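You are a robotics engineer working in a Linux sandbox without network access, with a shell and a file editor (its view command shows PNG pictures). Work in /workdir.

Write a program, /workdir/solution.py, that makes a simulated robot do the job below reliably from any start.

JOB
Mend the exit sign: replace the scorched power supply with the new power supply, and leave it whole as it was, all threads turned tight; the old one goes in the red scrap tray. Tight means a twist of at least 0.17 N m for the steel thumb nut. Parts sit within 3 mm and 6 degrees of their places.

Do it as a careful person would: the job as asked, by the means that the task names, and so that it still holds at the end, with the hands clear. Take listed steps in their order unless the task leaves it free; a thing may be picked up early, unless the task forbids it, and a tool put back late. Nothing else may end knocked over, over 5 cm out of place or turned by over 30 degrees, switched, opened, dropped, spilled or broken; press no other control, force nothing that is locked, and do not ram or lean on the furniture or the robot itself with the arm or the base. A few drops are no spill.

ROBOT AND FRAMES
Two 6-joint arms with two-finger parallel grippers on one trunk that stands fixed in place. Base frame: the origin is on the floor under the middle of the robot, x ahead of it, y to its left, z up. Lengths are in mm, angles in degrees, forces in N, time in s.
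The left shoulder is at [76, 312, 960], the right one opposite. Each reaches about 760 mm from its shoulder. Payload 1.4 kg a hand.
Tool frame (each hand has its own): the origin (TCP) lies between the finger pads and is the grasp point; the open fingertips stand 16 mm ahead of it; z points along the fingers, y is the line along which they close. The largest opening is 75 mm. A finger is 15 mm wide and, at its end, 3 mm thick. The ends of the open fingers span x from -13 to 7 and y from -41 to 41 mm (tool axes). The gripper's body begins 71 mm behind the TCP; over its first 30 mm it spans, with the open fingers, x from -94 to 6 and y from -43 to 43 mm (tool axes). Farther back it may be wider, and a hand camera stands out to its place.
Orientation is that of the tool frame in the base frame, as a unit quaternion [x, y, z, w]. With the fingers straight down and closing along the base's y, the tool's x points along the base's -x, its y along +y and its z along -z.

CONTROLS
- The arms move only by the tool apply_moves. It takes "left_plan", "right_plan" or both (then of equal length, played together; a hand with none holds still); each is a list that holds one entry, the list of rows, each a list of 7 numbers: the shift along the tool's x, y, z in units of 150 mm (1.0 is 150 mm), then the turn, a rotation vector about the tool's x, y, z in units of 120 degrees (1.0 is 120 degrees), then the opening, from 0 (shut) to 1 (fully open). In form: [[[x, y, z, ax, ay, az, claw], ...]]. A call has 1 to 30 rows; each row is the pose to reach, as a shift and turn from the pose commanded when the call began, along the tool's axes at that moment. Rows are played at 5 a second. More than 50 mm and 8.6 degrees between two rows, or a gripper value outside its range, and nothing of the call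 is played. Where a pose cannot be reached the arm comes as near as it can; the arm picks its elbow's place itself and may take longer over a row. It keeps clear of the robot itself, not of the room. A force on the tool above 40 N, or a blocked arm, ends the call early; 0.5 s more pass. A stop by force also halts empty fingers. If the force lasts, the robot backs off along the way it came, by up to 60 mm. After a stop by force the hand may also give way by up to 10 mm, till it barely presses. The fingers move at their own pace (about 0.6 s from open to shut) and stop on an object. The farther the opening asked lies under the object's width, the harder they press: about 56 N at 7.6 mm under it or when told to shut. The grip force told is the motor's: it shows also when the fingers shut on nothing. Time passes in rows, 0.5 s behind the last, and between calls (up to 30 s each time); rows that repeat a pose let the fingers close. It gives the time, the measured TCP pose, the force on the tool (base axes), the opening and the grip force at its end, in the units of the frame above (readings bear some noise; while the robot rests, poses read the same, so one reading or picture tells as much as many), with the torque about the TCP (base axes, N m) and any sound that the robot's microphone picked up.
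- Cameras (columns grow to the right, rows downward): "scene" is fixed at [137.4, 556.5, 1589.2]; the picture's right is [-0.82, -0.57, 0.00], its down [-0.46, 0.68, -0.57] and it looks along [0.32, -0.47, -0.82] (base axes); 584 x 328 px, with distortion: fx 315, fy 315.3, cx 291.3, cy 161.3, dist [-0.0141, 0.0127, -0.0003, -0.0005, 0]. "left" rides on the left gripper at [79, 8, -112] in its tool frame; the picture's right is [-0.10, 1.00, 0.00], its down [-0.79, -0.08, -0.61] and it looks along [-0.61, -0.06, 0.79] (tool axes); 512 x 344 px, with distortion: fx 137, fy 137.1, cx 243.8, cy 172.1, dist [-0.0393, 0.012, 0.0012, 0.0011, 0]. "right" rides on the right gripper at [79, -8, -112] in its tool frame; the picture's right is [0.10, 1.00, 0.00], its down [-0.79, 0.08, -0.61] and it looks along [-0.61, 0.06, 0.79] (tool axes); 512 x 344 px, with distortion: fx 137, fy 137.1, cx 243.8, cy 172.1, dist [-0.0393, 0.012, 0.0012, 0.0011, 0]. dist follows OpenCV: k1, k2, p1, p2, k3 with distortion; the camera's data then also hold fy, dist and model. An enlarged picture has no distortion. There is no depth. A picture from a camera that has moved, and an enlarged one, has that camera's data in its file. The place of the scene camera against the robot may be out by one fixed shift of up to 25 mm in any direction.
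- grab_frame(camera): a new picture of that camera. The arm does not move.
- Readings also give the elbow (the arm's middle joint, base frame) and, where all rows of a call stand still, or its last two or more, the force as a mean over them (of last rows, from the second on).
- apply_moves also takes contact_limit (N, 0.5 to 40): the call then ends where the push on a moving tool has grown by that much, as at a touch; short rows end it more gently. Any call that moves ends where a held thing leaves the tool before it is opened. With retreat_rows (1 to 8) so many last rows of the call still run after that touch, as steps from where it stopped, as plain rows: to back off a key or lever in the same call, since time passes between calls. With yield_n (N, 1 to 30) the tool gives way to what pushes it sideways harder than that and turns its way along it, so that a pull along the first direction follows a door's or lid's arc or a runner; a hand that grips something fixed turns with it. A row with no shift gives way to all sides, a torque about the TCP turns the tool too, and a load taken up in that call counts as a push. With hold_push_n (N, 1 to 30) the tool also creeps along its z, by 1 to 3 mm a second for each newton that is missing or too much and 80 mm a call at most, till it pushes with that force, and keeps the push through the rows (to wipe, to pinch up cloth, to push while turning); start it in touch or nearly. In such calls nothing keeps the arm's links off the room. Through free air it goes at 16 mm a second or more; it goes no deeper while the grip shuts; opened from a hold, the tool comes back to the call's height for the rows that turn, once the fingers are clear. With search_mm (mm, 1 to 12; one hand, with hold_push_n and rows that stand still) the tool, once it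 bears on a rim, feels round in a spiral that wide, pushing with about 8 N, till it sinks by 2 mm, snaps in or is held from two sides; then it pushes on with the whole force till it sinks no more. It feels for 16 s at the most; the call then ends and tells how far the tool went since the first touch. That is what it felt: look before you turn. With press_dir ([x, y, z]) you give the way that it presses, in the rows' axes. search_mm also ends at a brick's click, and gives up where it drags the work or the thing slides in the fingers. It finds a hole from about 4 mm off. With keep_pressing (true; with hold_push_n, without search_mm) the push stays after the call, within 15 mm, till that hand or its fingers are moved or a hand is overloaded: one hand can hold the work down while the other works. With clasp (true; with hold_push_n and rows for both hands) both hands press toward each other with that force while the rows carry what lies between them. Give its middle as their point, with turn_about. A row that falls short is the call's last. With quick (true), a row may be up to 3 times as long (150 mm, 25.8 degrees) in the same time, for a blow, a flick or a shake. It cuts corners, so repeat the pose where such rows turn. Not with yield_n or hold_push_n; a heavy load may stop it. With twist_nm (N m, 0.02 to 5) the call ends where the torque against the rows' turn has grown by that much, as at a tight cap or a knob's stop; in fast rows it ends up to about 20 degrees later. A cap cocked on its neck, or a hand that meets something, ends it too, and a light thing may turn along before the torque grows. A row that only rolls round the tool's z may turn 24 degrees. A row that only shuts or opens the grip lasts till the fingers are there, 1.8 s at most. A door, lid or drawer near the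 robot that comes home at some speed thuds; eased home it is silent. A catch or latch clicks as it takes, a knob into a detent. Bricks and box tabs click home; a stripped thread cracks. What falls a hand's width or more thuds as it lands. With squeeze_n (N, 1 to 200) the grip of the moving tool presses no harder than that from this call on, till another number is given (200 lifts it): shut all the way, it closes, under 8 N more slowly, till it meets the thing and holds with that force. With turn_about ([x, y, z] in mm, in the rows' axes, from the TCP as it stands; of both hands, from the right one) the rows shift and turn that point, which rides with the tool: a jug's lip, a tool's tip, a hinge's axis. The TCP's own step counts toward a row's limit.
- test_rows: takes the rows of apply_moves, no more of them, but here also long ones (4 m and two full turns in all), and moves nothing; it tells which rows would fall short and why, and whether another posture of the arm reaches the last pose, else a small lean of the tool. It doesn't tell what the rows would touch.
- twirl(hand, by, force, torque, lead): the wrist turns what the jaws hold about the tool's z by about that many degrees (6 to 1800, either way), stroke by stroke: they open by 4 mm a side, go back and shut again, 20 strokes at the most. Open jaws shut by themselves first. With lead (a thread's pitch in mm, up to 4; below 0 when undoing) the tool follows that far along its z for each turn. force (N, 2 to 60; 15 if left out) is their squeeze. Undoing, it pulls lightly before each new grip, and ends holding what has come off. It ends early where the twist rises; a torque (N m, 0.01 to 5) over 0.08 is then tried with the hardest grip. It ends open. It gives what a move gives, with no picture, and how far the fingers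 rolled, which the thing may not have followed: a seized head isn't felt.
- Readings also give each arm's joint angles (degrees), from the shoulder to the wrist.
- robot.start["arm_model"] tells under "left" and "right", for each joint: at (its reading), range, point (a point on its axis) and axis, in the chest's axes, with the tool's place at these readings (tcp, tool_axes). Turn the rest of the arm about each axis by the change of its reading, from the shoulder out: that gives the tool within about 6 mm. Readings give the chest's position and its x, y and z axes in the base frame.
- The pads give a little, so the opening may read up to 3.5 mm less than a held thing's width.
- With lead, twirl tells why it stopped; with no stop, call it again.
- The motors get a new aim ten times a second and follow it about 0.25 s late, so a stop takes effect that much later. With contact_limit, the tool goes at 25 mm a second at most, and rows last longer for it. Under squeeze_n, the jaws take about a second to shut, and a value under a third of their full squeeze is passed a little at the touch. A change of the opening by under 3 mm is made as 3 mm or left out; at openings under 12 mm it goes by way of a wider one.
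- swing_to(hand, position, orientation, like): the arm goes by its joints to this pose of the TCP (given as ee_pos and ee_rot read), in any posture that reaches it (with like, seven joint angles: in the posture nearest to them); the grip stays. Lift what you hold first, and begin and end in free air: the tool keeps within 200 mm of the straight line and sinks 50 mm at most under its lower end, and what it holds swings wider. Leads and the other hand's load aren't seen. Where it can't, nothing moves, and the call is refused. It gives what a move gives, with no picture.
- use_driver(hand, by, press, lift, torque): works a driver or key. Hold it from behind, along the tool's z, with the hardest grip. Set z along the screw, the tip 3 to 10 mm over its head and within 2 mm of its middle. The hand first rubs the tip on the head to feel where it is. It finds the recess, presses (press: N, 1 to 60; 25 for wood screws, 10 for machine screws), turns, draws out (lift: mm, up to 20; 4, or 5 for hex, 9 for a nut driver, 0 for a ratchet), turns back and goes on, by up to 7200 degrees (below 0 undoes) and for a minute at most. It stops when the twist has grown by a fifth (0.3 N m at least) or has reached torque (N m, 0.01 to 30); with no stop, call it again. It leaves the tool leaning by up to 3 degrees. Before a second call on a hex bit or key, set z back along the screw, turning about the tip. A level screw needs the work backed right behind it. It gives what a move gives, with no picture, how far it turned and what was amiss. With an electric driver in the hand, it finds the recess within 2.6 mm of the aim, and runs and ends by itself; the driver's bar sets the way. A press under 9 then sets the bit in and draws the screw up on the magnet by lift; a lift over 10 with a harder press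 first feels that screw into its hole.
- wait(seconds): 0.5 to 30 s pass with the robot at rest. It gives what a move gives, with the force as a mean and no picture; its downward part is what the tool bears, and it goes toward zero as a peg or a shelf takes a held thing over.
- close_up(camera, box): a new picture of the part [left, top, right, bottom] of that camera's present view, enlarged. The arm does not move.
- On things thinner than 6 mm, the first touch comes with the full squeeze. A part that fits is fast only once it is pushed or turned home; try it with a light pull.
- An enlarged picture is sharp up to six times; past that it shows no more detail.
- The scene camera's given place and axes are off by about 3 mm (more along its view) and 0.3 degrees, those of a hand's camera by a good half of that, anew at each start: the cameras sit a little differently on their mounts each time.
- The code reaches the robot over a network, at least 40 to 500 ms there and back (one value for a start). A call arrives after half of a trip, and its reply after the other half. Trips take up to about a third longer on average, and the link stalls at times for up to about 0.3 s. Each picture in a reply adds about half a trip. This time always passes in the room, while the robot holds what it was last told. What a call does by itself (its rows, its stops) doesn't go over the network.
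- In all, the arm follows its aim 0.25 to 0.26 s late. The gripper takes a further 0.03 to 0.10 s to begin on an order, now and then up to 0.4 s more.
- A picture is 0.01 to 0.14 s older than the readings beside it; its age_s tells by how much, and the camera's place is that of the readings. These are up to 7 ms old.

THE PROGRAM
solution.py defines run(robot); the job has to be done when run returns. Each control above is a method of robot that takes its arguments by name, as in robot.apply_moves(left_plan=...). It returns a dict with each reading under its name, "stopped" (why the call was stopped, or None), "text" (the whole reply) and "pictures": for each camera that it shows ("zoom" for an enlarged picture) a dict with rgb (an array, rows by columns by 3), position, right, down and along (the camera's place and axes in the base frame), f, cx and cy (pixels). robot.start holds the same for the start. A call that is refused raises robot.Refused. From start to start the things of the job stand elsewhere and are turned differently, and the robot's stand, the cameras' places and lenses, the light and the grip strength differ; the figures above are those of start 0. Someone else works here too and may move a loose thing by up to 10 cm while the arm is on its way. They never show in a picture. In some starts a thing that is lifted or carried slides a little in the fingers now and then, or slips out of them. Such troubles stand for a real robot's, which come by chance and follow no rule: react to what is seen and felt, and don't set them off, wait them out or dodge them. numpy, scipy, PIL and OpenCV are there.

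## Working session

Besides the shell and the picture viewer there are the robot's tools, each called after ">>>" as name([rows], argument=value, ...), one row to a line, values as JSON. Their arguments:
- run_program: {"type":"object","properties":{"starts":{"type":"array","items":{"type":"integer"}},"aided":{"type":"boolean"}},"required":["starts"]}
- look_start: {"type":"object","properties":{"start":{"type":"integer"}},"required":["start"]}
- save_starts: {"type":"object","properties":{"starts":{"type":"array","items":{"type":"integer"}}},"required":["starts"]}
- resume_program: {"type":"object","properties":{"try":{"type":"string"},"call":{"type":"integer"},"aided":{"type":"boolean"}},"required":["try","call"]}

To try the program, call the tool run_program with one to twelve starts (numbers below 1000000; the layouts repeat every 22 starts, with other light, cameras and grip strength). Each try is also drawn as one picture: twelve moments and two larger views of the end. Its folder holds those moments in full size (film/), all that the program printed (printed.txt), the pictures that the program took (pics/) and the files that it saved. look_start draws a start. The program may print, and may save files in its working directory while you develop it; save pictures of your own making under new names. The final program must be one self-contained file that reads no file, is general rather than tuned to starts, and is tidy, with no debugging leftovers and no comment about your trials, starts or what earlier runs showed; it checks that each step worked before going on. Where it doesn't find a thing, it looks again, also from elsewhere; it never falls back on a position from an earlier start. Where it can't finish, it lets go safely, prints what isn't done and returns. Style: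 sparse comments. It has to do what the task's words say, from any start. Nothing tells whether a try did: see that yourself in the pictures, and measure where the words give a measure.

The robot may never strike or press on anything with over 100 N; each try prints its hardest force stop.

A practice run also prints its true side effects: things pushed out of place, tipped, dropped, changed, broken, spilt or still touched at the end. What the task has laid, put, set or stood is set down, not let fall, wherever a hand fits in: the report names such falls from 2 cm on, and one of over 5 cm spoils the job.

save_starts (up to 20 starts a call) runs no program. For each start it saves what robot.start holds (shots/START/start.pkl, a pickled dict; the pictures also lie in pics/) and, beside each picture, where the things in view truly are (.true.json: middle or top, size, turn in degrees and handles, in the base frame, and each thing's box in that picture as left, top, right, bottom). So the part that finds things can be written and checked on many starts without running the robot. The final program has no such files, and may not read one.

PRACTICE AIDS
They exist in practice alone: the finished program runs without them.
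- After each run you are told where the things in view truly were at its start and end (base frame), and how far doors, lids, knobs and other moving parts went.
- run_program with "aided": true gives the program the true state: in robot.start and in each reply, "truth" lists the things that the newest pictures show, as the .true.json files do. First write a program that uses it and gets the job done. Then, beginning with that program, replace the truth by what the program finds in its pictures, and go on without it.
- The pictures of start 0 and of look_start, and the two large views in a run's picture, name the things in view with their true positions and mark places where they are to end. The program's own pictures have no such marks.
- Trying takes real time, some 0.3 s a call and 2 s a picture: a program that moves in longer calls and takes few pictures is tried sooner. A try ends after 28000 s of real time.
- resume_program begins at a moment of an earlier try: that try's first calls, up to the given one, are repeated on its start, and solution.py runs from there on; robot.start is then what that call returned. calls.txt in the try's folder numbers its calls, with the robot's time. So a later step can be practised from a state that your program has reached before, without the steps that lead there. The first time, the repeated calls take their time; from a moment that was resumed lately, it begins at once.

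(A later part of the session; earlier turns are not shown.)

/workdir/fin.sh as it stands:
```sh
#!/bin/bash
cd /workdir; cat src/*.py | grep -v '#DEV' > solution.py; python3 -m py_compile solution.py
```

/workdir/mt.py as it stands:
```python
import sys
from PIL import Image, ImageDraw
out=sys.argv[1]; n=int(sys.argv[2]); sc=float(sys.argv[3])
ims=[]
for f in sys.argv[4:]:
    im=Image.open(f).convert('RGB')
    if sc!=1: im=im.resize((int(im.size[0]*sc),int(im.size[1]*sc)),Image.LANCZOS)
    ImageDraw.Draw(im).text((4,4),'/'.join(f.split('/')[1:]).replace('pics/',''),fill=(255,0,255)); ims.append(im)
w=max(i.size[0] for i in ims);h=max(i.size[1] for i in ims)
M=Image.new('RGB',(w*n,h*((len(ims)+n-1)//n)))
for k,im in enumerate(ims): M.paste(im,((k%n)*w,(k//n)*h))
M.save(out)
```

```bash
cd /workdir && cat src/g_job.py
```

```text
# ---------------------------------------------------------------- the job

RETRIES = 7
VANTAGES = ((60, -150, 200), (290, -110, 200), (170, -50, 260))
SQUEEZE, HOOD_SQUEEZE = 40, 30
# The twist reading (N m) that leaves a nut well over 0.17 N m, the wrist's friction allowed for.
TIGHT = 0.34


class Job(Planner):
    def lookout(self, arm, target, place=(320, 250, 1020)):
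        """Joint angles from which a hand, out of the other's way, looks at a point."""
        place = np.array(place) * (1, -arm.side, 1)
        way = apply(inv(arm.stand), target) - place
        nearer = max(norm(way[:2]) - 450, 0)
        pitch = np.clip(bearing((80 - way[2], 110 + norm(way[:2]) - nearer)) - 18, 15, 38)
        place, yaw = place + nearer * unit(way * (1, 1, 0)), np.clip(bearing(way), -60, 60) - 90
        tools = np.array([arm.stand @ hand(place - (0, 0, 8 * k), yaw, pitch + 3 * k) for k in range(8)])
        return arm.solve(tools[(arm.strain(tools) + 2 * np.arange(8)).argmin()])

    def withdraw(self, arm, *others_goal):
        """Takes a hand to its lookout, which is the farther out the farther the other hand comes over."""
        other = self.other(arm)
        over = max(other.overreach(T) for T in (other.tool, *others_goal))
        q = self.lookout(arm, (170 * arm.side, -20, 0))
        q[0] -= 0 if over < 70 else 24 if over < 160 else 48
        for _ in range(8):
            if arm.hull(arm.forward(q)[0], gripper_points(75))[:, 0].max() > arm.walls[0] - 22:
                q[0] += 8
        if np.abs(q - arm.q).max() > 4:
            self.travel(arm, arm.forward(q)[0])

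    def withdraw_all(self, arms):
        for arm in sorted(arms, key=lambda arm: -arm.overreach(arm.tool)):
            self.withdraw(arm)
        for arm in arms:
            self.look(arm)

    def approach(self, arm, goal):
        self.withdraw(self.other(arm), goal)
        self.travel(arm, goal)

    def travel(self, arm, goal):
        if not arm.in_step:
            with contextlib.suppress(Trouble):
                arm.swing(arm.q)
        arm.correction = np.eye(4)
        arm.follow(self.route(arm, goal))
        dbg("arrived", gap(arm.tool, goal))  #DEV
        if norm(gap(arm.tool, goal) * (1, 1, 1, 3, 3, 3)) > 24:
            arm.in_step = False
            raise Trouble(f"the {arm.name} hand has not got to its place")

    def get_bearings(self):
        for arm in self.arms:
            arm.set_base(np.eye(4))
            arm.swing(self.lookout(arm, (550, 0, 750)))
        for arm in self.arms:
            self.calibrate(arm)
            for y in (-300, 300, 0, None):
                if self.find_sign(arm):
                    break
                if y is None:
                    raise Trouble(f"the {arm.name} hand's camera does not show the sign")
                arm.swing(self.lookout(arm, (600, y, 750), (350, 220, 1000)))
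        self.survey()
        self.make_room()

    def survey(self):
        """Looks over the whole bench from both sides, and for whatever is missing."""
        free = [arm for arm in self.arms if not self.held(arm)]
        self.withdraw_all(free)
        views = [(arm, arm.picture(FLOOR_POINTS)) for arm in free]
        for part in self.parts:
            if not (part.found or self.find(part, views)):
                self.search(part, free)
        self.chart([picture for _, picture in views])
        dump_chart(self, "survey")  #DEV

    def search(self, part, arms):
        """Looks for a part from other places than the lookouts."""
        for (x, y, z), arm in itertools.product(VANTAGES, arms):
            tools = np.array([hand((arm.side * x, y, z), yaw * arm.side, pitch)
                              for yaw in (15, 40, -10) for pitch in (25, 40)])
            with contextlib.suppress(Trouble):
                self.approach(arm, tools[arm.strain(tools).argmin()])
                self.look(arm)
                if self.find(part, [(arm, arm.picture(FLOOR_POINTS))]):
                    return
        raise Trouble(f"the {part.name} is not to be seen")

    def recover(self):
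        """Takes stock after a step has failed: frees the hands that carry nothing and looks round."""
        for arm in self.arms:
            arm.take(arm.call("wait", seconds=0.5))
            arm.in_step = False
            for part in self.held(arm):
                if not part.fits(arm.width):
                    part.give_to(None)
                    part.found = False
            if not self.held(arm) and arm.opening == 0:
                arm.grip(min(arm.width + 12, 75))
        self.survey()

    def attempt(self, step, *arguments):
        self.failed_holds = []
        for tries_left in range(RETRIES, -1, -1):
            try:
                if tries_left < RETRIES and self.bare.any():
                    self.recover()
                return step(*arguments)
            except (Trouble, ValueError):
                dbg("TROUBLE", why())  #DEV
                if not tries_left:
                    raise

    def make_room(self):
        self.reserved = []
        for part, goals in ((self.new, self.home_of), (self.hood, self.spots), (self.old, self.spots_in_tray)):
            self.reserve(part, self.plan(part, goals(part), but=[*self.nuts, *self.clamps, self.hood, self.old]))

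    def home_of(self, part):
        yaws = range(0, 360, 15) if part.solids is NUT else [0]
        return np.array([part.home @ turn(z=yaw) for yaw in yaws]), np.zeros(len(yaws))

    def spot(self, arm, part, within):
        """Looks at a part at rest from a hand that is near it."""
        picture = self.look(arm, apply(part.T, part.points * 1.2))
        lean = 0.3 + tilt_of(part.T) // 4
        spread = (within, within, lean + (0.2 if picture.sure else 1.7), lean, lean, 0.1 if part.round else 5)
        if part.over_home(part.T) and picture.sure:
            spread = (1, 1, 3, 1, 1, 3)
            if part.solids is NUT:
                part.T, spread = shift(z=part.lift) @ part.home, (0.5, 0.6, 5, 0.3, 0.3, 0.1)
            elif part.lift < 4 and norm(gap(part.home, part.T)[3:]) < 8:
                part.T, spread = part.home, (0.6, 0.6, 2, 1, 1, 3)
        ranges = (spread, within), (3 * np.array(spread), within + 8)
        if not (self.measure(part, [picture], *ranges)
                or self.measure(part, [arm.picture(apply(part.T, part.points * 1.3))], *ranges)):
            part.note_missing()
            raise Trouble(f"the {part.name} is not where it was")
        if self.read_label(part, picture):
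            raise Trouble(f"the {part.name} lies the other way round")

    def reach(self, arm, part, grasp):
        """Brings the open fingers round a part."""
        arm.opening = part.opening
        top = max(part.rim - part.T[2, 3], 0) if part.over_home(part.T) else 0
        hover = shift(z=max(top, part.height) - part.grip_height + 26)
        self.approach(arm, hover @ part.T @ grasp)
        self.spot(arm, part, 12)
        arm.move(hover @ part.T @ grasp, part.T @ grasp)
        lead = np.zeros(3)
        for tries in range(8):
            self.spot(arm, part, 4)
            miss = gap(arm.tool, part.T @ grasp)[:3]
            dbg("reach", part.name, miss)  #DEV
            if norm(miss[:2]) < 3 and abs(miss[2]) < 2.5:
                return
            lead += np.clip(miss, -3, 3) * 0.4 * (tries > 0)
            arm.move(pose(lead) @ part.T @ grasp)
        raise Trouble(f"the fingers do not get round the {part.name}")

    def check_hold(self, arm, part):
        if not part.fits(arm.width):
            if not (part.arm or part.is_home()):
                part.note_missing()
            raise Trouble(f"the {part.name} is not between the fingers")

    def take(self, arm, part, grasp):
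        """Notes the part as held, squared up between the pads, and lifts it clear."""
        part.give_to(arm)
        part.missed_at = []
        part.place = as_pose(as_vector(part.place @ grasp) * (1, 1, 1, 0, 1, 0)) @ inv(grasp)
        part.place[1, 3] -= apply(part.place, (0, 0, part.grip_height))[1]
        free = max(part.rim * part.over_home(part.T), part.T[2, 3])
        # The soft arm pulls the harder the higher it aims.
        for beyond in (14, 28, 44, 62, 75):
            arm.rise(free + beyond - part.T[2, 3], pace=5)
            self.check_hold(arm, part)
            if part.T[2, 3] > free + 6:
                return
        part.give_to(None)
        raise Trouble(f"the {part.name} does not come loose")

    def pick(self, arm, part, grasp):
        self.reach(arm, part, grasp)
        arm.grip(0, squeeze_n=HOOD_SQUEEZE if part is self.hood else SQUEEZE)
        self.check_hold(arm, part)
        self.take(arm, part, grasp)

    def inspect(self, part):
        """Finds where a held part sits between the fingers, where it may have slid or swung; False if not seen."""
        self.check_hold(part.arm, part)
        picture = self.look(part.arm, apply(part.T, part.points * 1.2))
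        pads = part.arm.tool @ shift(z=10)
        slid = [((3, 1, 4, 1, 5, 1), 6, pads @ turn(y=swing) @ inv(pads) @ shift(z=-drop))
                for swing in (0, 10, -10) for drop in (0, 5, 10, 15) if drop < part.height - part.grip_height + 5]
        return self.measure(part, [picture], ((2, 0.5, 3, 0.7, 2.5, 0.7), 5), ((6, 1.5, 9, 3, 12, 3), 15), *slid[1:])

    def let_go(self, arm, part):
        part.give_to(None)
        top = max(part.T[2, 3] + part.height, part.rim * part.over_home(part.T))
        arm.move(shift(z=top + 32 - arm.tool[2, 3]) @ arm.tool, opening=part.opening)

    def set_down(self, part, place):
        arm = part.arm
        # The place stays barred if setting down there fails.
        self.reserved.append((None, Body(part.solids, place)))
        self.approach(arm, shift(z=38) @ place @ inv(part.place))
        seen = self.inspect(part)
        if place[2, 3] > 1:
            before = self.tray.T
            self.spot(arm, self.tray, 12)
            place = level(self.tray.T) @ inv(level(before)) @ place
        arm.move(*[shift(z=z) @ place @ inv(part.place) for z in (30, 8, 4, 2, 0, -2, -4)])
        show(arm, f"down {gap(place, part.T)}")  #DEV
        self.check_hold(arm, part)
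        if part.T[2, 3] > place[2, 3] + (6 if seen else 22):
            arm.rise(20)
            raise Trouble(f"the place for the {part.name} is not free")
        self.reserved.pop()
        T = level(part.T)
        self.let_go(arm, part)
        part.T = shift(z=place[2, 3] - T[2, 3]) @ T
        self.spot(arm, part, 6)

    def turn_over(self, part, place):
        """Lets a tipped part settle from a pose on its edge, and looks how it lies then."""
        arm = part.arm
        self.approach(arm, shift(z=30) @ place @ inv(part.place))
        self.look(arm)
        arm.move(*[shift(z=z) @ place @ inv(part.place) for z in (20, 0, -4)], pace=5)
        part.give_to(None)
        part.found = False
        arm.move(arm.tool @ shift(z=-35), shift(z=40) @ arm.tool @ shift(z=-45), opening=part.opening)
        self.survey()

    def hand_over(self, part):
        """Rights a long part by passing it from one hand to the other, and sets it down."""
        giver, grasp, _ = self.plan(part, self.spots(part))[0]
        self.failed_holds.append((giver, grasp))
        self.pick(giver, part, grasp)
        self.inspect(part)
        taker, (place, grasp) = self.other(giver), self.meeting(part)
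        self.approach(giver, place @ inv(part.place))
        self.travel(taker, part.T @ grasp @ BACK_OFF)
        taker.move(part.T @ grasp, opening=75)
        taker.grip(0, squeeze_n=HOOD_SQUEEZE)
        show(taker, f"handed {gap(taker.tool, part.T @ grasp)}")  #DEV
        if abs(taker.width - np.ptp(part.shape[0].corners[:, 1])) < 4:
            part.T = part.T @ lying(part.shape, part.lie)
            part.lay(UPRIGHT)
            part.give_to(taker)
        free = self.other(part.arm)
        free.move(free.tool @ BACK_OFF, opening=75)
        self.carry(part, self.spots)

    def feel_in(self, part, place):
        """Taps a part on its seat till it sinks, searching ever wider along the camera's line of sight."""
        arm = part.arm
        for tap in range(20):
            point, miss = part.T[:3, 3], gap(part.T, place)
            arc = arm.slopes(point)[:3, 1]
            if tap and part.solids is NUT:
                # The nut rests on the stud, and that height tells best how far it is from the camera.
                arc = apply(part.T, (0, 0, part.height)) - (arm.tool @ arm.mount)[:3, 3]
            miss[:2] += (point[2] - part.rim) * arc[:2] / arc[2]
            miss[:2] += part.play * tap / 6 * np.sin(0.9 * tap) * unit(arm.tool[:2, 0])
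            arm.tap(point, 0.7 * miss, max(part.rim, point[2] * (tap > 0)) + 2 + 2 * part.play, part.rim - 10)
            self.inspect(part)
            sunk = part.rim - part.T[2, 3]
            if sunk > min(0.5 * (part.rim - place[2, 3]), 4.5) + 1.5 * (part is self.hood):
                dbg("sunk", sunk, gap(part.T, place))  #DEV
                return
            dbg("tap", sunk, gap(part.T, place), tru(part))  #DEV
        raise Trouble(f"the {part.name} does not go into its seat")

    def snap_in(self, part):
        """Presses a part home till it snaps; between pushes it grips anew, as deep fingertips bear on the deck."""
        arm = part.arm
        for push in (10, 18, 0, 18, 24, 28):
            arm.press(part.T[:3, 3], push)
            show(arm, f"push {push} {gap(part.home, part.T)}")  #DEV
            if "snap" in arm.heard:
                break
            if not push:
                pads = apply(inv(part.place), (0, 0, 10))
                part.place = part.place @ shift(z=pads[2] - part.grip_height - 2)
                arm.move(part.home @ inv(part.place), opening=part.opening)
                arm.grip(0)
        arm.press(part.T[:3, 3], 0)

    def seat(self, part, place):
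        arm = part.arm
        arm.heard = ""
        self.approach(arm, shift(z=part.rim + 12 - place[2, 3]) @ place @ inv(part.place))
        if not self.inspect(part):
            raise Trouble(f"the {part.name} is not to be seen in the hand")
        arm.move(shift(z=part.rim + 5 - place[2, 3]) @ place @ inv(part.place))
        self.feel_in(part, place)
        for _ in range(5):
            arm.move(shift(z=(THREAD if part.solids is NUT else 0) - 3) @ place @ inv(part.place), pace=4)
            show(arm, f"down {gap(place, part.T)}")  #DEV
            if part.solids is not CLAMP or part.lift < 4:
                break
            # It binds on the stud: ease it and line it up again.
            arm.move(shift(z=part.lift + 6) @ place @ inv(part.place), pace=3)
            self.inspect(part)
        if part is self.new:
            self.snap_in(part)
        self.let_go(arm, part)
        part.loose = part is self.new and "snap" not in arm.heard
        self.spot(arm, part, 4)
        dbg("seated", gap(part.home, part.T), tru(part))  #DEV

    def carry(self, part, goals):
        for arm, grasp, place in self.plan(part, goals(part)):
            self.failed_holds.append((arm, grasp))
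            if not part.arm:
                self.pick(arm, part, grasp)
            if part.over_home(place):
                self.seat(part, place)
            elif tilt_of(place) > 30:
                self.turn_over(part, place)
            else:
                self.set_down(part, place)
            self.failed_holds.pop()
        self.reserved = [entry for entry in self.reserved if entry[0] is not part]

    def strokes(self, nut, way):
        """Turns a nut up (way 1) or down (way -1), in short pieces where it may get tight. Gives the arm after each."""
        arm, pitch, yaws = self.stroke(nut)
        yaws = yaws[::way]

        def tools(yaws, press=0):
            return [hand(apply(nut.T, (0, 0, nut.grip_height - press)), yaw, pitch) for yaw in yaws]

        outer = np.abs(yaws - 90 * np.sign(nut.home[0, 3])).argmin()
        self.reach(arm, nut, inv(nut.T) @ tools(yaws)[outer])
        arm.move(*tools(yaws[outer::-1]))
        for _ in range(int(4000 / np.ptp(yaws))):
            rest = yaws[1:]
            while len(rest):
                count = len(rest) if way > 0 or nut.lift > 1.6 else 4 if arm.twist < 0.14 else 1
                piece, rest = rest[:count], rest[count:]
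                arm.move(*tools(piece, 1.5 * (way < 0)), opening=0, squeeze_n=SQUEEZE)
                self.check_hold(arm, nut)
                nut.T = shift(z=np.clip(nut.lift + way * len(piece) * STROKE_STEP / 360, 0, THREAD)) @ nut.home
                dbg("stroke", arm.width, arm.twist, nut.lift, gap(tools(piece)[-1], arm.tool), tru(nut))  #DEV
                yield arm
            arm.move(*tools(yaws[:0:-1], -4), *tools(yaws[:1]), opening=nut.width + 12)
        raise Trouble(f"the {nut.name} turns without end")

    def unscrew(self, nut):
        for arm in self.strokes(nut, 1):
            if nut.lift > THREAD - 0.5:
                before = arm.tool
                arm.rise(9)
                if arm.tool[2, 3] - before[2, 3] > 5.5:
                    grasp = inv(nut.T) @ before
                    nut.T = arm.tool @ inv(grasp)
                    return self.take(arm, nut, grasp)
                arm.move(before)

    def screw_down(self, nut):
        arm = next(arm for arm in self.strokes(nut, -1) if arm.twist >= TIGHT)
        dbg("tight", arm.twist, arm.q_command - arm.q)  #DEV
        arm.press(nut.T[:3, 3], 0)
        self.let_go(arm, nut)
        if nut.lift > 1:
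            self.spot(arm, nut, 6)
        dbg("screwed", gap(nut.home, nut.T), tru(nut))  #DEV
        if nut.lift > 2:
            raise Trouble(f"the {nut.name} is stuck above its seat")

    def take_off(self, part):
        if part.solids is NUT and part.is_home():
            self.unscrew(part)
        if part.arm or Body(BOARD[:1]).distance(apply(part.T, part.points) * (1, 1, 0) + (0, 0, 5)).min() < 3:
            self.carry(part, self.spots)

    def scrap(self, part):
        def in_tray():
            return not part.arm and (np.abs(apply(inv(self.tray.T) @ part.T, part.points)) < (75, 58, 32)).all()

        if not in_tray():
            self.carry(part, self.spots_in_tray)
        if not in_tray():
            raise Trouble(f"the {part.name} does not lie in the tray")

    def put_in(self, part):
        if part.arm:
            self.carry(part, self.spots)
        for _ in range(2):
            if part.tipped and part is self.hood:
                self.hand_over(part)
            elif part.tipped:
                self.carry(part, self.spots_to_right)
        if not part.is_home() and not part.tipped:
            self.carry(part, self.home_of)
        if not part.is_home():
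            raise Trouble(f"the {part.name} does not sit in its place")

    def finish(self):
        self.withdraw_all(self.arms)
        for part in (self.hood, *self.clamps, *self.nuts):
            part.T = part.home
            pictures = [arm.picture(apply(part.T, part.points * 1.3)) for arm in self.arms]
            if not (self.measure(part, pictures, ((1, 1, 1, 1, 1, 3), 4)) and part.is_home()):
                raise Trouble(f"the {part.name} does not sit in its place")
            dbg("final", part.name, gap(part.home, part.T))  #DEV

    def steps(self):
        return [("find the sign, the new supply and the tray", self.get_bearings),
                *[(f"take off the {part.name}", self.take_off, part)
                  for part in (*self.nuts, *self.clamps[::-1], self.hood)],
                ("put the scorched supply in the tray", self.scrap, self.old),
                *[(f"put in the {part.name}", self.put_in, part) for part in (self.new, self.hood, *self.clamps)],
                *[(f"{verb} the {nut.name}", step, nut) for nut in self.nuts[::-1]
                  for verb, step in (("put on", self.put_in), ("tighten", self.screw_down))],
                ("clear the hands and check the sign", self.finish)]

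    def give_up(self):
        """Sets down what the hands hold, opens them and takes them out of the way."""
        for arm in self.arms:
            for part in self.held(arm):
                with contextlib.suppress(Trouble, ValueError):
                    self.carry(part, self.spots)
                with contextlib.suppress(Trouble):
                    if part.arm:
                        arm.rise(-headroom(apply(part.T, part.points), self.heights()), pace=4)
                part.give_to(None)
            with contextlib.suppress(Trouble):
                arm.grip(min(arm.width + 15, 75))
                self.withdraw(arm)


def run(robot):
    job = Job(robot)
    steps = job.steps()
    for done, (_, *step) in enumerate(steps):
        try:
            job.attempt(*step)
        except Exception as trouble:
            job.give_up()
            print(f"Stopped: {trouble}. Not done: " + "; ".join(name for name, *_ in steps[done:]) + ".")
            return
    print("The exit sign is mended.")
```

```bash
cd /workdir && ./fin.sh && python3 lint.py; grep -nE "dbg|snap\(|show\(|DEV|tru\(|dump_|open\(|truth" solution.py; wc -l solution.py; cp -r src old/src_0104k; cp solution.py old/solution_063_final.py; ls -d */ | head -30
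```

```text
1788 solution.py
__pycache__/
old/
pics/
runs/
shots/
src/
start0/
tmp/
```

>>> run_program(starts=[31007,64220])

```text
start 31007: the program ran to its end; ended at 1263 s after 394 calls; force stops 0; side effects: none; picture: runs/063_start31007/film.png
truly, at the start (base frame, mm): green sign hood middle [479.0, -38.0, 790.0], turned -91.0 degrees; black end clamp middle [480.0, 90.0, 793.0], turned -91.0 degrees; black end clamp middle [478.0, -166.0, 793.0], turned 89.0 degrees; new power supply middle [557.0, 268.0, 758.0], turned -59.0 degrees; steel thumb nut middle [481.0, 96.0, 821.0], turned -91.0 degrees; steel thumb nut middle [478.0, -172.0, 821.0], turned -91.0 degrees; scrap tray top [425.0, -353.0, 750.0], turned -77.0 degrees; blue plug lead middle [364.0, 396.0, 749.0]; red plug lead middle [365.0, 511.0, 749.0]; red scrap tray middle [425.0, -353.0, 761.0], turned -77.0 degrees; blue barrel plug middle [451.0, 428.0, 753.0], turned -91.0 degrees; red barrel plug middle [451.0, 477.0, 753.0], turned -91.0 degrees; blue barrel plug middle [450.0, 362.0, 753.0], turned -91.0 degrees; red barrel plug middle [452.0, 543.0, 753.0], turned -91.0 degrees; exit sign leaflet middle [610.0, -141.0, 895.0], turned -87.0 degrees
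truly, at the end (base frame, mm): green sign hood middle [479.0, -37.0, 790.0], turned -90.0 degrees; black end clamp middle [480.0, 91.0, 793.0], turned -91.0 degrees; black end clamp middle [477.0, -166.0, 793.0], turned 89.0 degrees; steel thumb nut middle [481.0, 96.0, 821.0], turned 175.0 degrees; steel thumb nut middle [478.0, -172.0, 821.0], turned -86.0 degrees; scorched power supply middle [423.0, -354.0, 762.0], turned -107.0 degrees; scrap tray top [425.0, -353.0, 750.0], turned -77.0 degrees; red scrap tray middle [425.0, -353.0, 761.0], turned -77.0 degrees; blue plug lead middle [364.0, 396.0, 749.0]; blue barrel plug middle [450.0, 362.0, 753.0], turned -91.0 degrees; exit sign leaflet middle [610.0, -141.0, 895.0], turned -87.0 degrees; blue barrel plug middle [451.0, 428.0, 753.0], turned -91.0 degrees; red barrel plug middle [451.0, 477.0, 753.0], turned -91.0 degrees; red plug lead middle [365.0, 511.0, 749.0]; red barrel plug middle [452.0, 543.0, 753.0], turned -91.0 degrees
The exit sign is mended.

start 64220: the program ran to its end; ended at 1184 s after 398 calls; force stops 0; side effects: none; picture: runs/063_start64220/film.png
truly, at the start (base frame, mm): green sign hood middle [515.0, 88.0, 783.0], turned -91.0 degrees; black end clamp middle [518.0, 216.0, 786.0], turned -91.0 degrees; black end clamp middle [512.0, -40.0, 786.0], turned 89.0 degrees; new power supply middle [534.0, 402.0, 751.0], turned -31.0 degrees; steel thumb nut middle [518.0, 222.0, 814.0], turned -91.0 degrees; steel thumb nut middle [511.0, -46.0, 814.0], turned -91.0 degrees; scrap tray top [454.0, -165.0, 743.0], turned -120.0 degrees; red scrap tray middle [454.0, -165.0, 754.0], turned -120.0 degrees; blue plug lead middle [406.0, 523.0, 742.0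]; red plug lead middle [409.0, 639.0, 742.0]; blue barrel plug middle [492.0, 488.0, 746.0], turned -91.0 degrees; blue barrel plug middle [494.0, 554.0, 746.0], turned -92.0 degrees; red barrel plug middle [495.0, 603.0, 746.0], turned -91.0 degrees; red barrel plug middle [497.0, 669.0, 746.0], turned -92.0 degrees
truly, at the end (base frame, mm): green sign hood middle [515.0, 88.0, 783.0], turned -91.0 degrees; black end clamp middle [517.0, 215.0, 786.0], turned -92.0 degrees; black end clamp middle [511.0, -40.0, 786.0], turned 89.0 degrees; new power supply middle [515.0, 88.0, 772.0], turned -92.0 degrees; steel thumb nut middle [518.0, 222.0, 814.0], turned 130.0 degrees; steel thumb nut middle [511.0, -46.0, 814.0], turned -121.0 degrees; scorched power supply middle [443.0, -158.0, 755.0], turned -29.0 degrees; scrap tray top [454.0, -165.0, 743.0], turned -120.0 degrees; red scrap tray middle [454.0, -165.0, 754.0], turned -120.0 degrees; exit sign leaflet middle [654.0, 191.0, 888.0], turned -88.0 degrees; blue plug lead middle [406.0, 523.0, 742.0]; blue barrel plug middle [492.0, 488.0, 746.0], turned -91.0 degrees; blue barrel plug middle [494.0, 554.0, 746.0], turned -92.0 degrees
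The exit sign is mended.
```

View /workdir/runs/063_start31007/film.png

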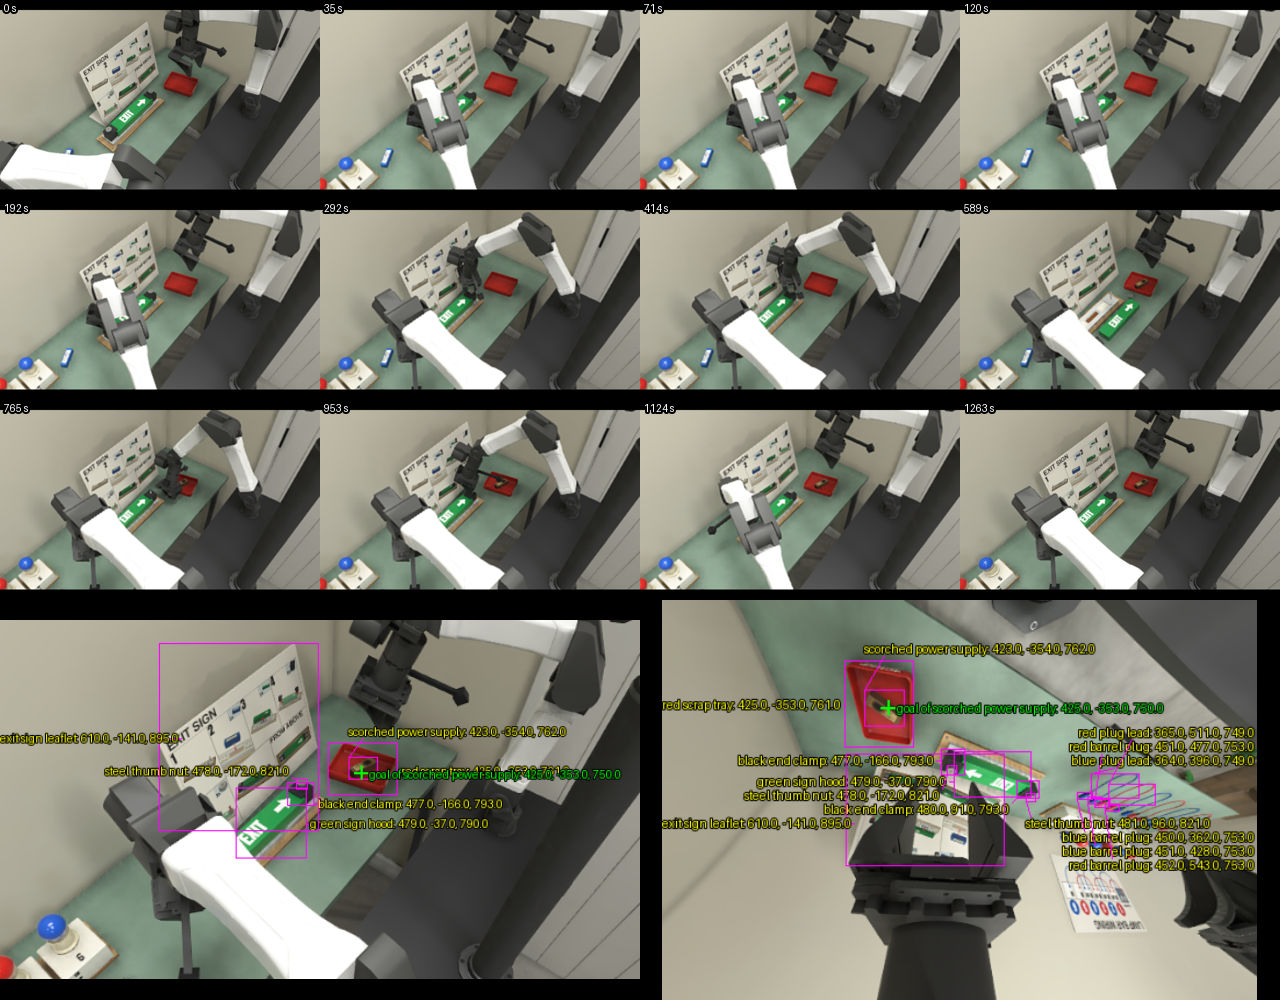

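```bash
cd /workdir && ls runs/063_start31007 runs/063_start31007/film; head -5 runs/063_start31007/calls.txt; grep -niE "snap|click|thud|crack" runs/063_start31007/calls.txt | head; cat tmp/cv.py
```

```text
runs/063_start31007:
calls.txt
film
film.png
pics
printed.txt
solution.py

runs/063_start31007/film:
00_0s.png
01_35s.png
02_71s.png
03_120s.png
04_192s.png
05_292s.png
06_414s.png
07_589s.png
08_765s.png
09_953s.png
10_1124s.png
11_1263s.png
1 1.3 s swing_to
2 2.6 s swing_to
3 2.9 s close_up
4 3.4 s close_up
5 3.8 s close_up
import sys,glob,os
d=sys.argv[1]
C=[l.split() for l in open(f'runs/{d}/calls.txt') if l[0].isdigit()]
cu=[int(c[0]) for c in C if c[-1]=='close_up']
m=dict(zip(cu,sorted(glob.glob(f'runs/{d}/pics/*zoom.png'),key=lambda f:int(os.path.basename(f).split('_')[0]))))
os.system(f'python3 mt.py tmp/m1.png {sys.argv[2]} {sys.argv[3]} '+' '.join(m[int(n)] for n in sys.argv[4:]))
```

```bash
cd /workdir && awk '$2>600 && $2<720' runs/063_start31007/calls.txt | grep close_up | awk '{printf "%s(%d) ", $1, $2}'
```

```text
165(611) 168(615) 170(618) 172(621) 178(631) 181(642) 182(643) 187(652) 188(652) 189(653) 190(653) 191(654) 192(655) 196(667) 198(670) 202(680) 205(684) 208(689) 211(697) 213(700) 217(708) 220(713) 
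```

```bash
cd /workdir && python3 tmp/cv.py 063_start31007 3 0.7 178 181 187 188 190 192 196 202 205 208 211 213; awk '$2>600 && $2<720' runs/063_start31007/calls.txt | awk '{printf "%s:%s ", $1, $4}'
```

```text
162:apply_moves 163:apply_moves 164:apply_moves 165:close_up 166:apply_moves 167:apply_moves 168:close_up 169:apply_moves 170:close_up 171:apply_moves 172:close_up 173:apply_moves 174:apply_moves 175:apply_moves 176:apply_moves 177:apply_moves 178:close_up 179:apply_moves 180:apply_moves 181:close_up 182:close_up 183:wait 184:wait 185:swing_to 186:apply_moves 187:close_up 188:close_up 189:close_up 190:close_up 191:close_up 192:close_up 193:apply_moves 194:swing_to 195:apply_moves 196:close_up 197:apply_moves 198:close_up 199:apply_moves 200:apply_moves 201:apply_moves 202:close_up 203:apply_moves 204:apply_moves 205:close_up 206:apply_moves 207:apply_moves 208:close_up 209:apply_moves 210:apply_moves 211:close_up 212:apply_moves 213:close_up 214:apply_moves 215:apply_moves 216:apply_moves 217:close_up 218:apply_moves 219:apply_moves 220:close_up 221:apply_moves 
```

View /workdir/tmp/m1.png

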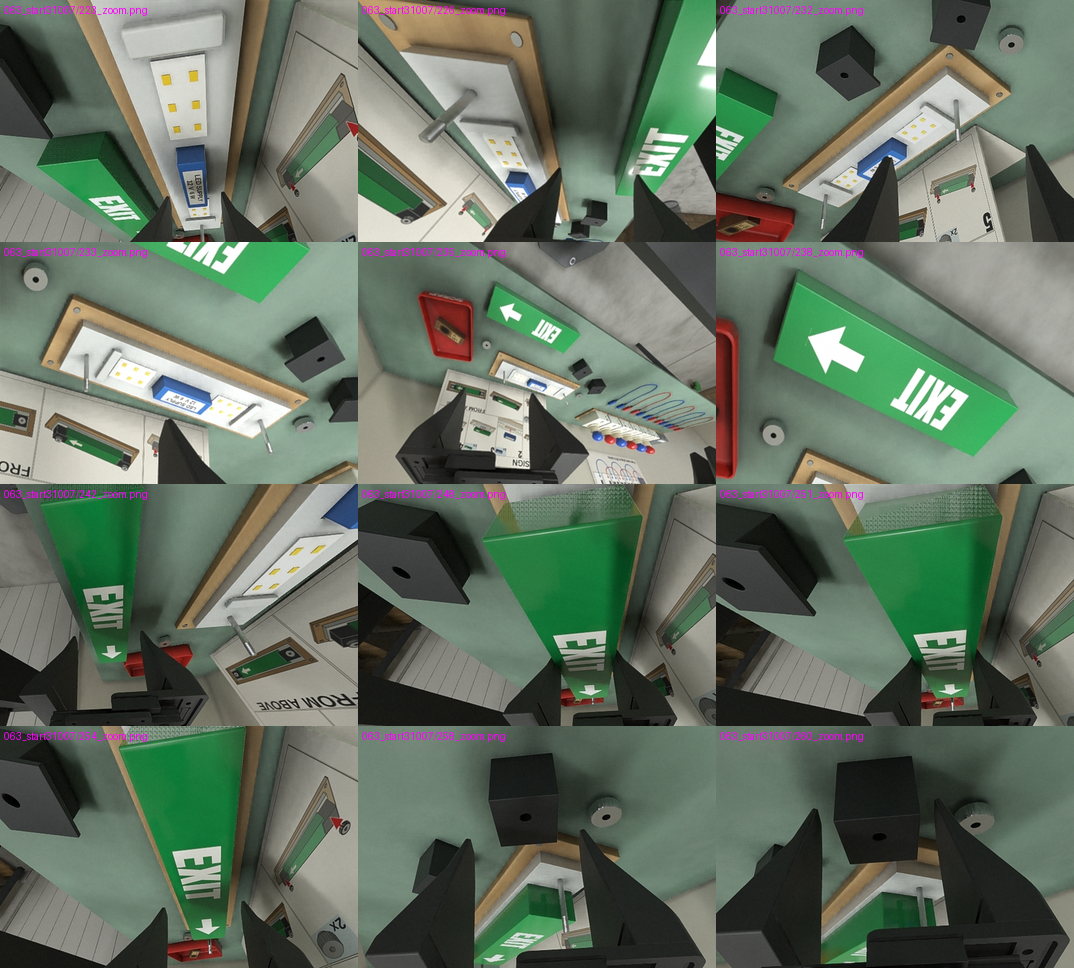

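```bash
cd /workdir && python3 -c "
import random
random.seed(64)
L=[l for l in range(22) if l not in (9,2)]
random.shuffle(L)
S=[22*random.randrange(200,45000)+l for l in L]
print(S[:10],[s%22 for s in S[:10]]);print(S[10:],[s%22 for s in S[10:]])"
```

```text
[96437, 256088, 156382, 850294, 70330, 853434, 385037, 320517, 781837, 288049] [11, 8, 6, 16, 18, 10, 15, 21, 1, 3]
[132482, 47004, 665299, 576809, 312581, 430965, 202334, 796920, 619876, 521747] [20, 12, 19, 13, 5, 7, 0, 14, 4, 17]
```

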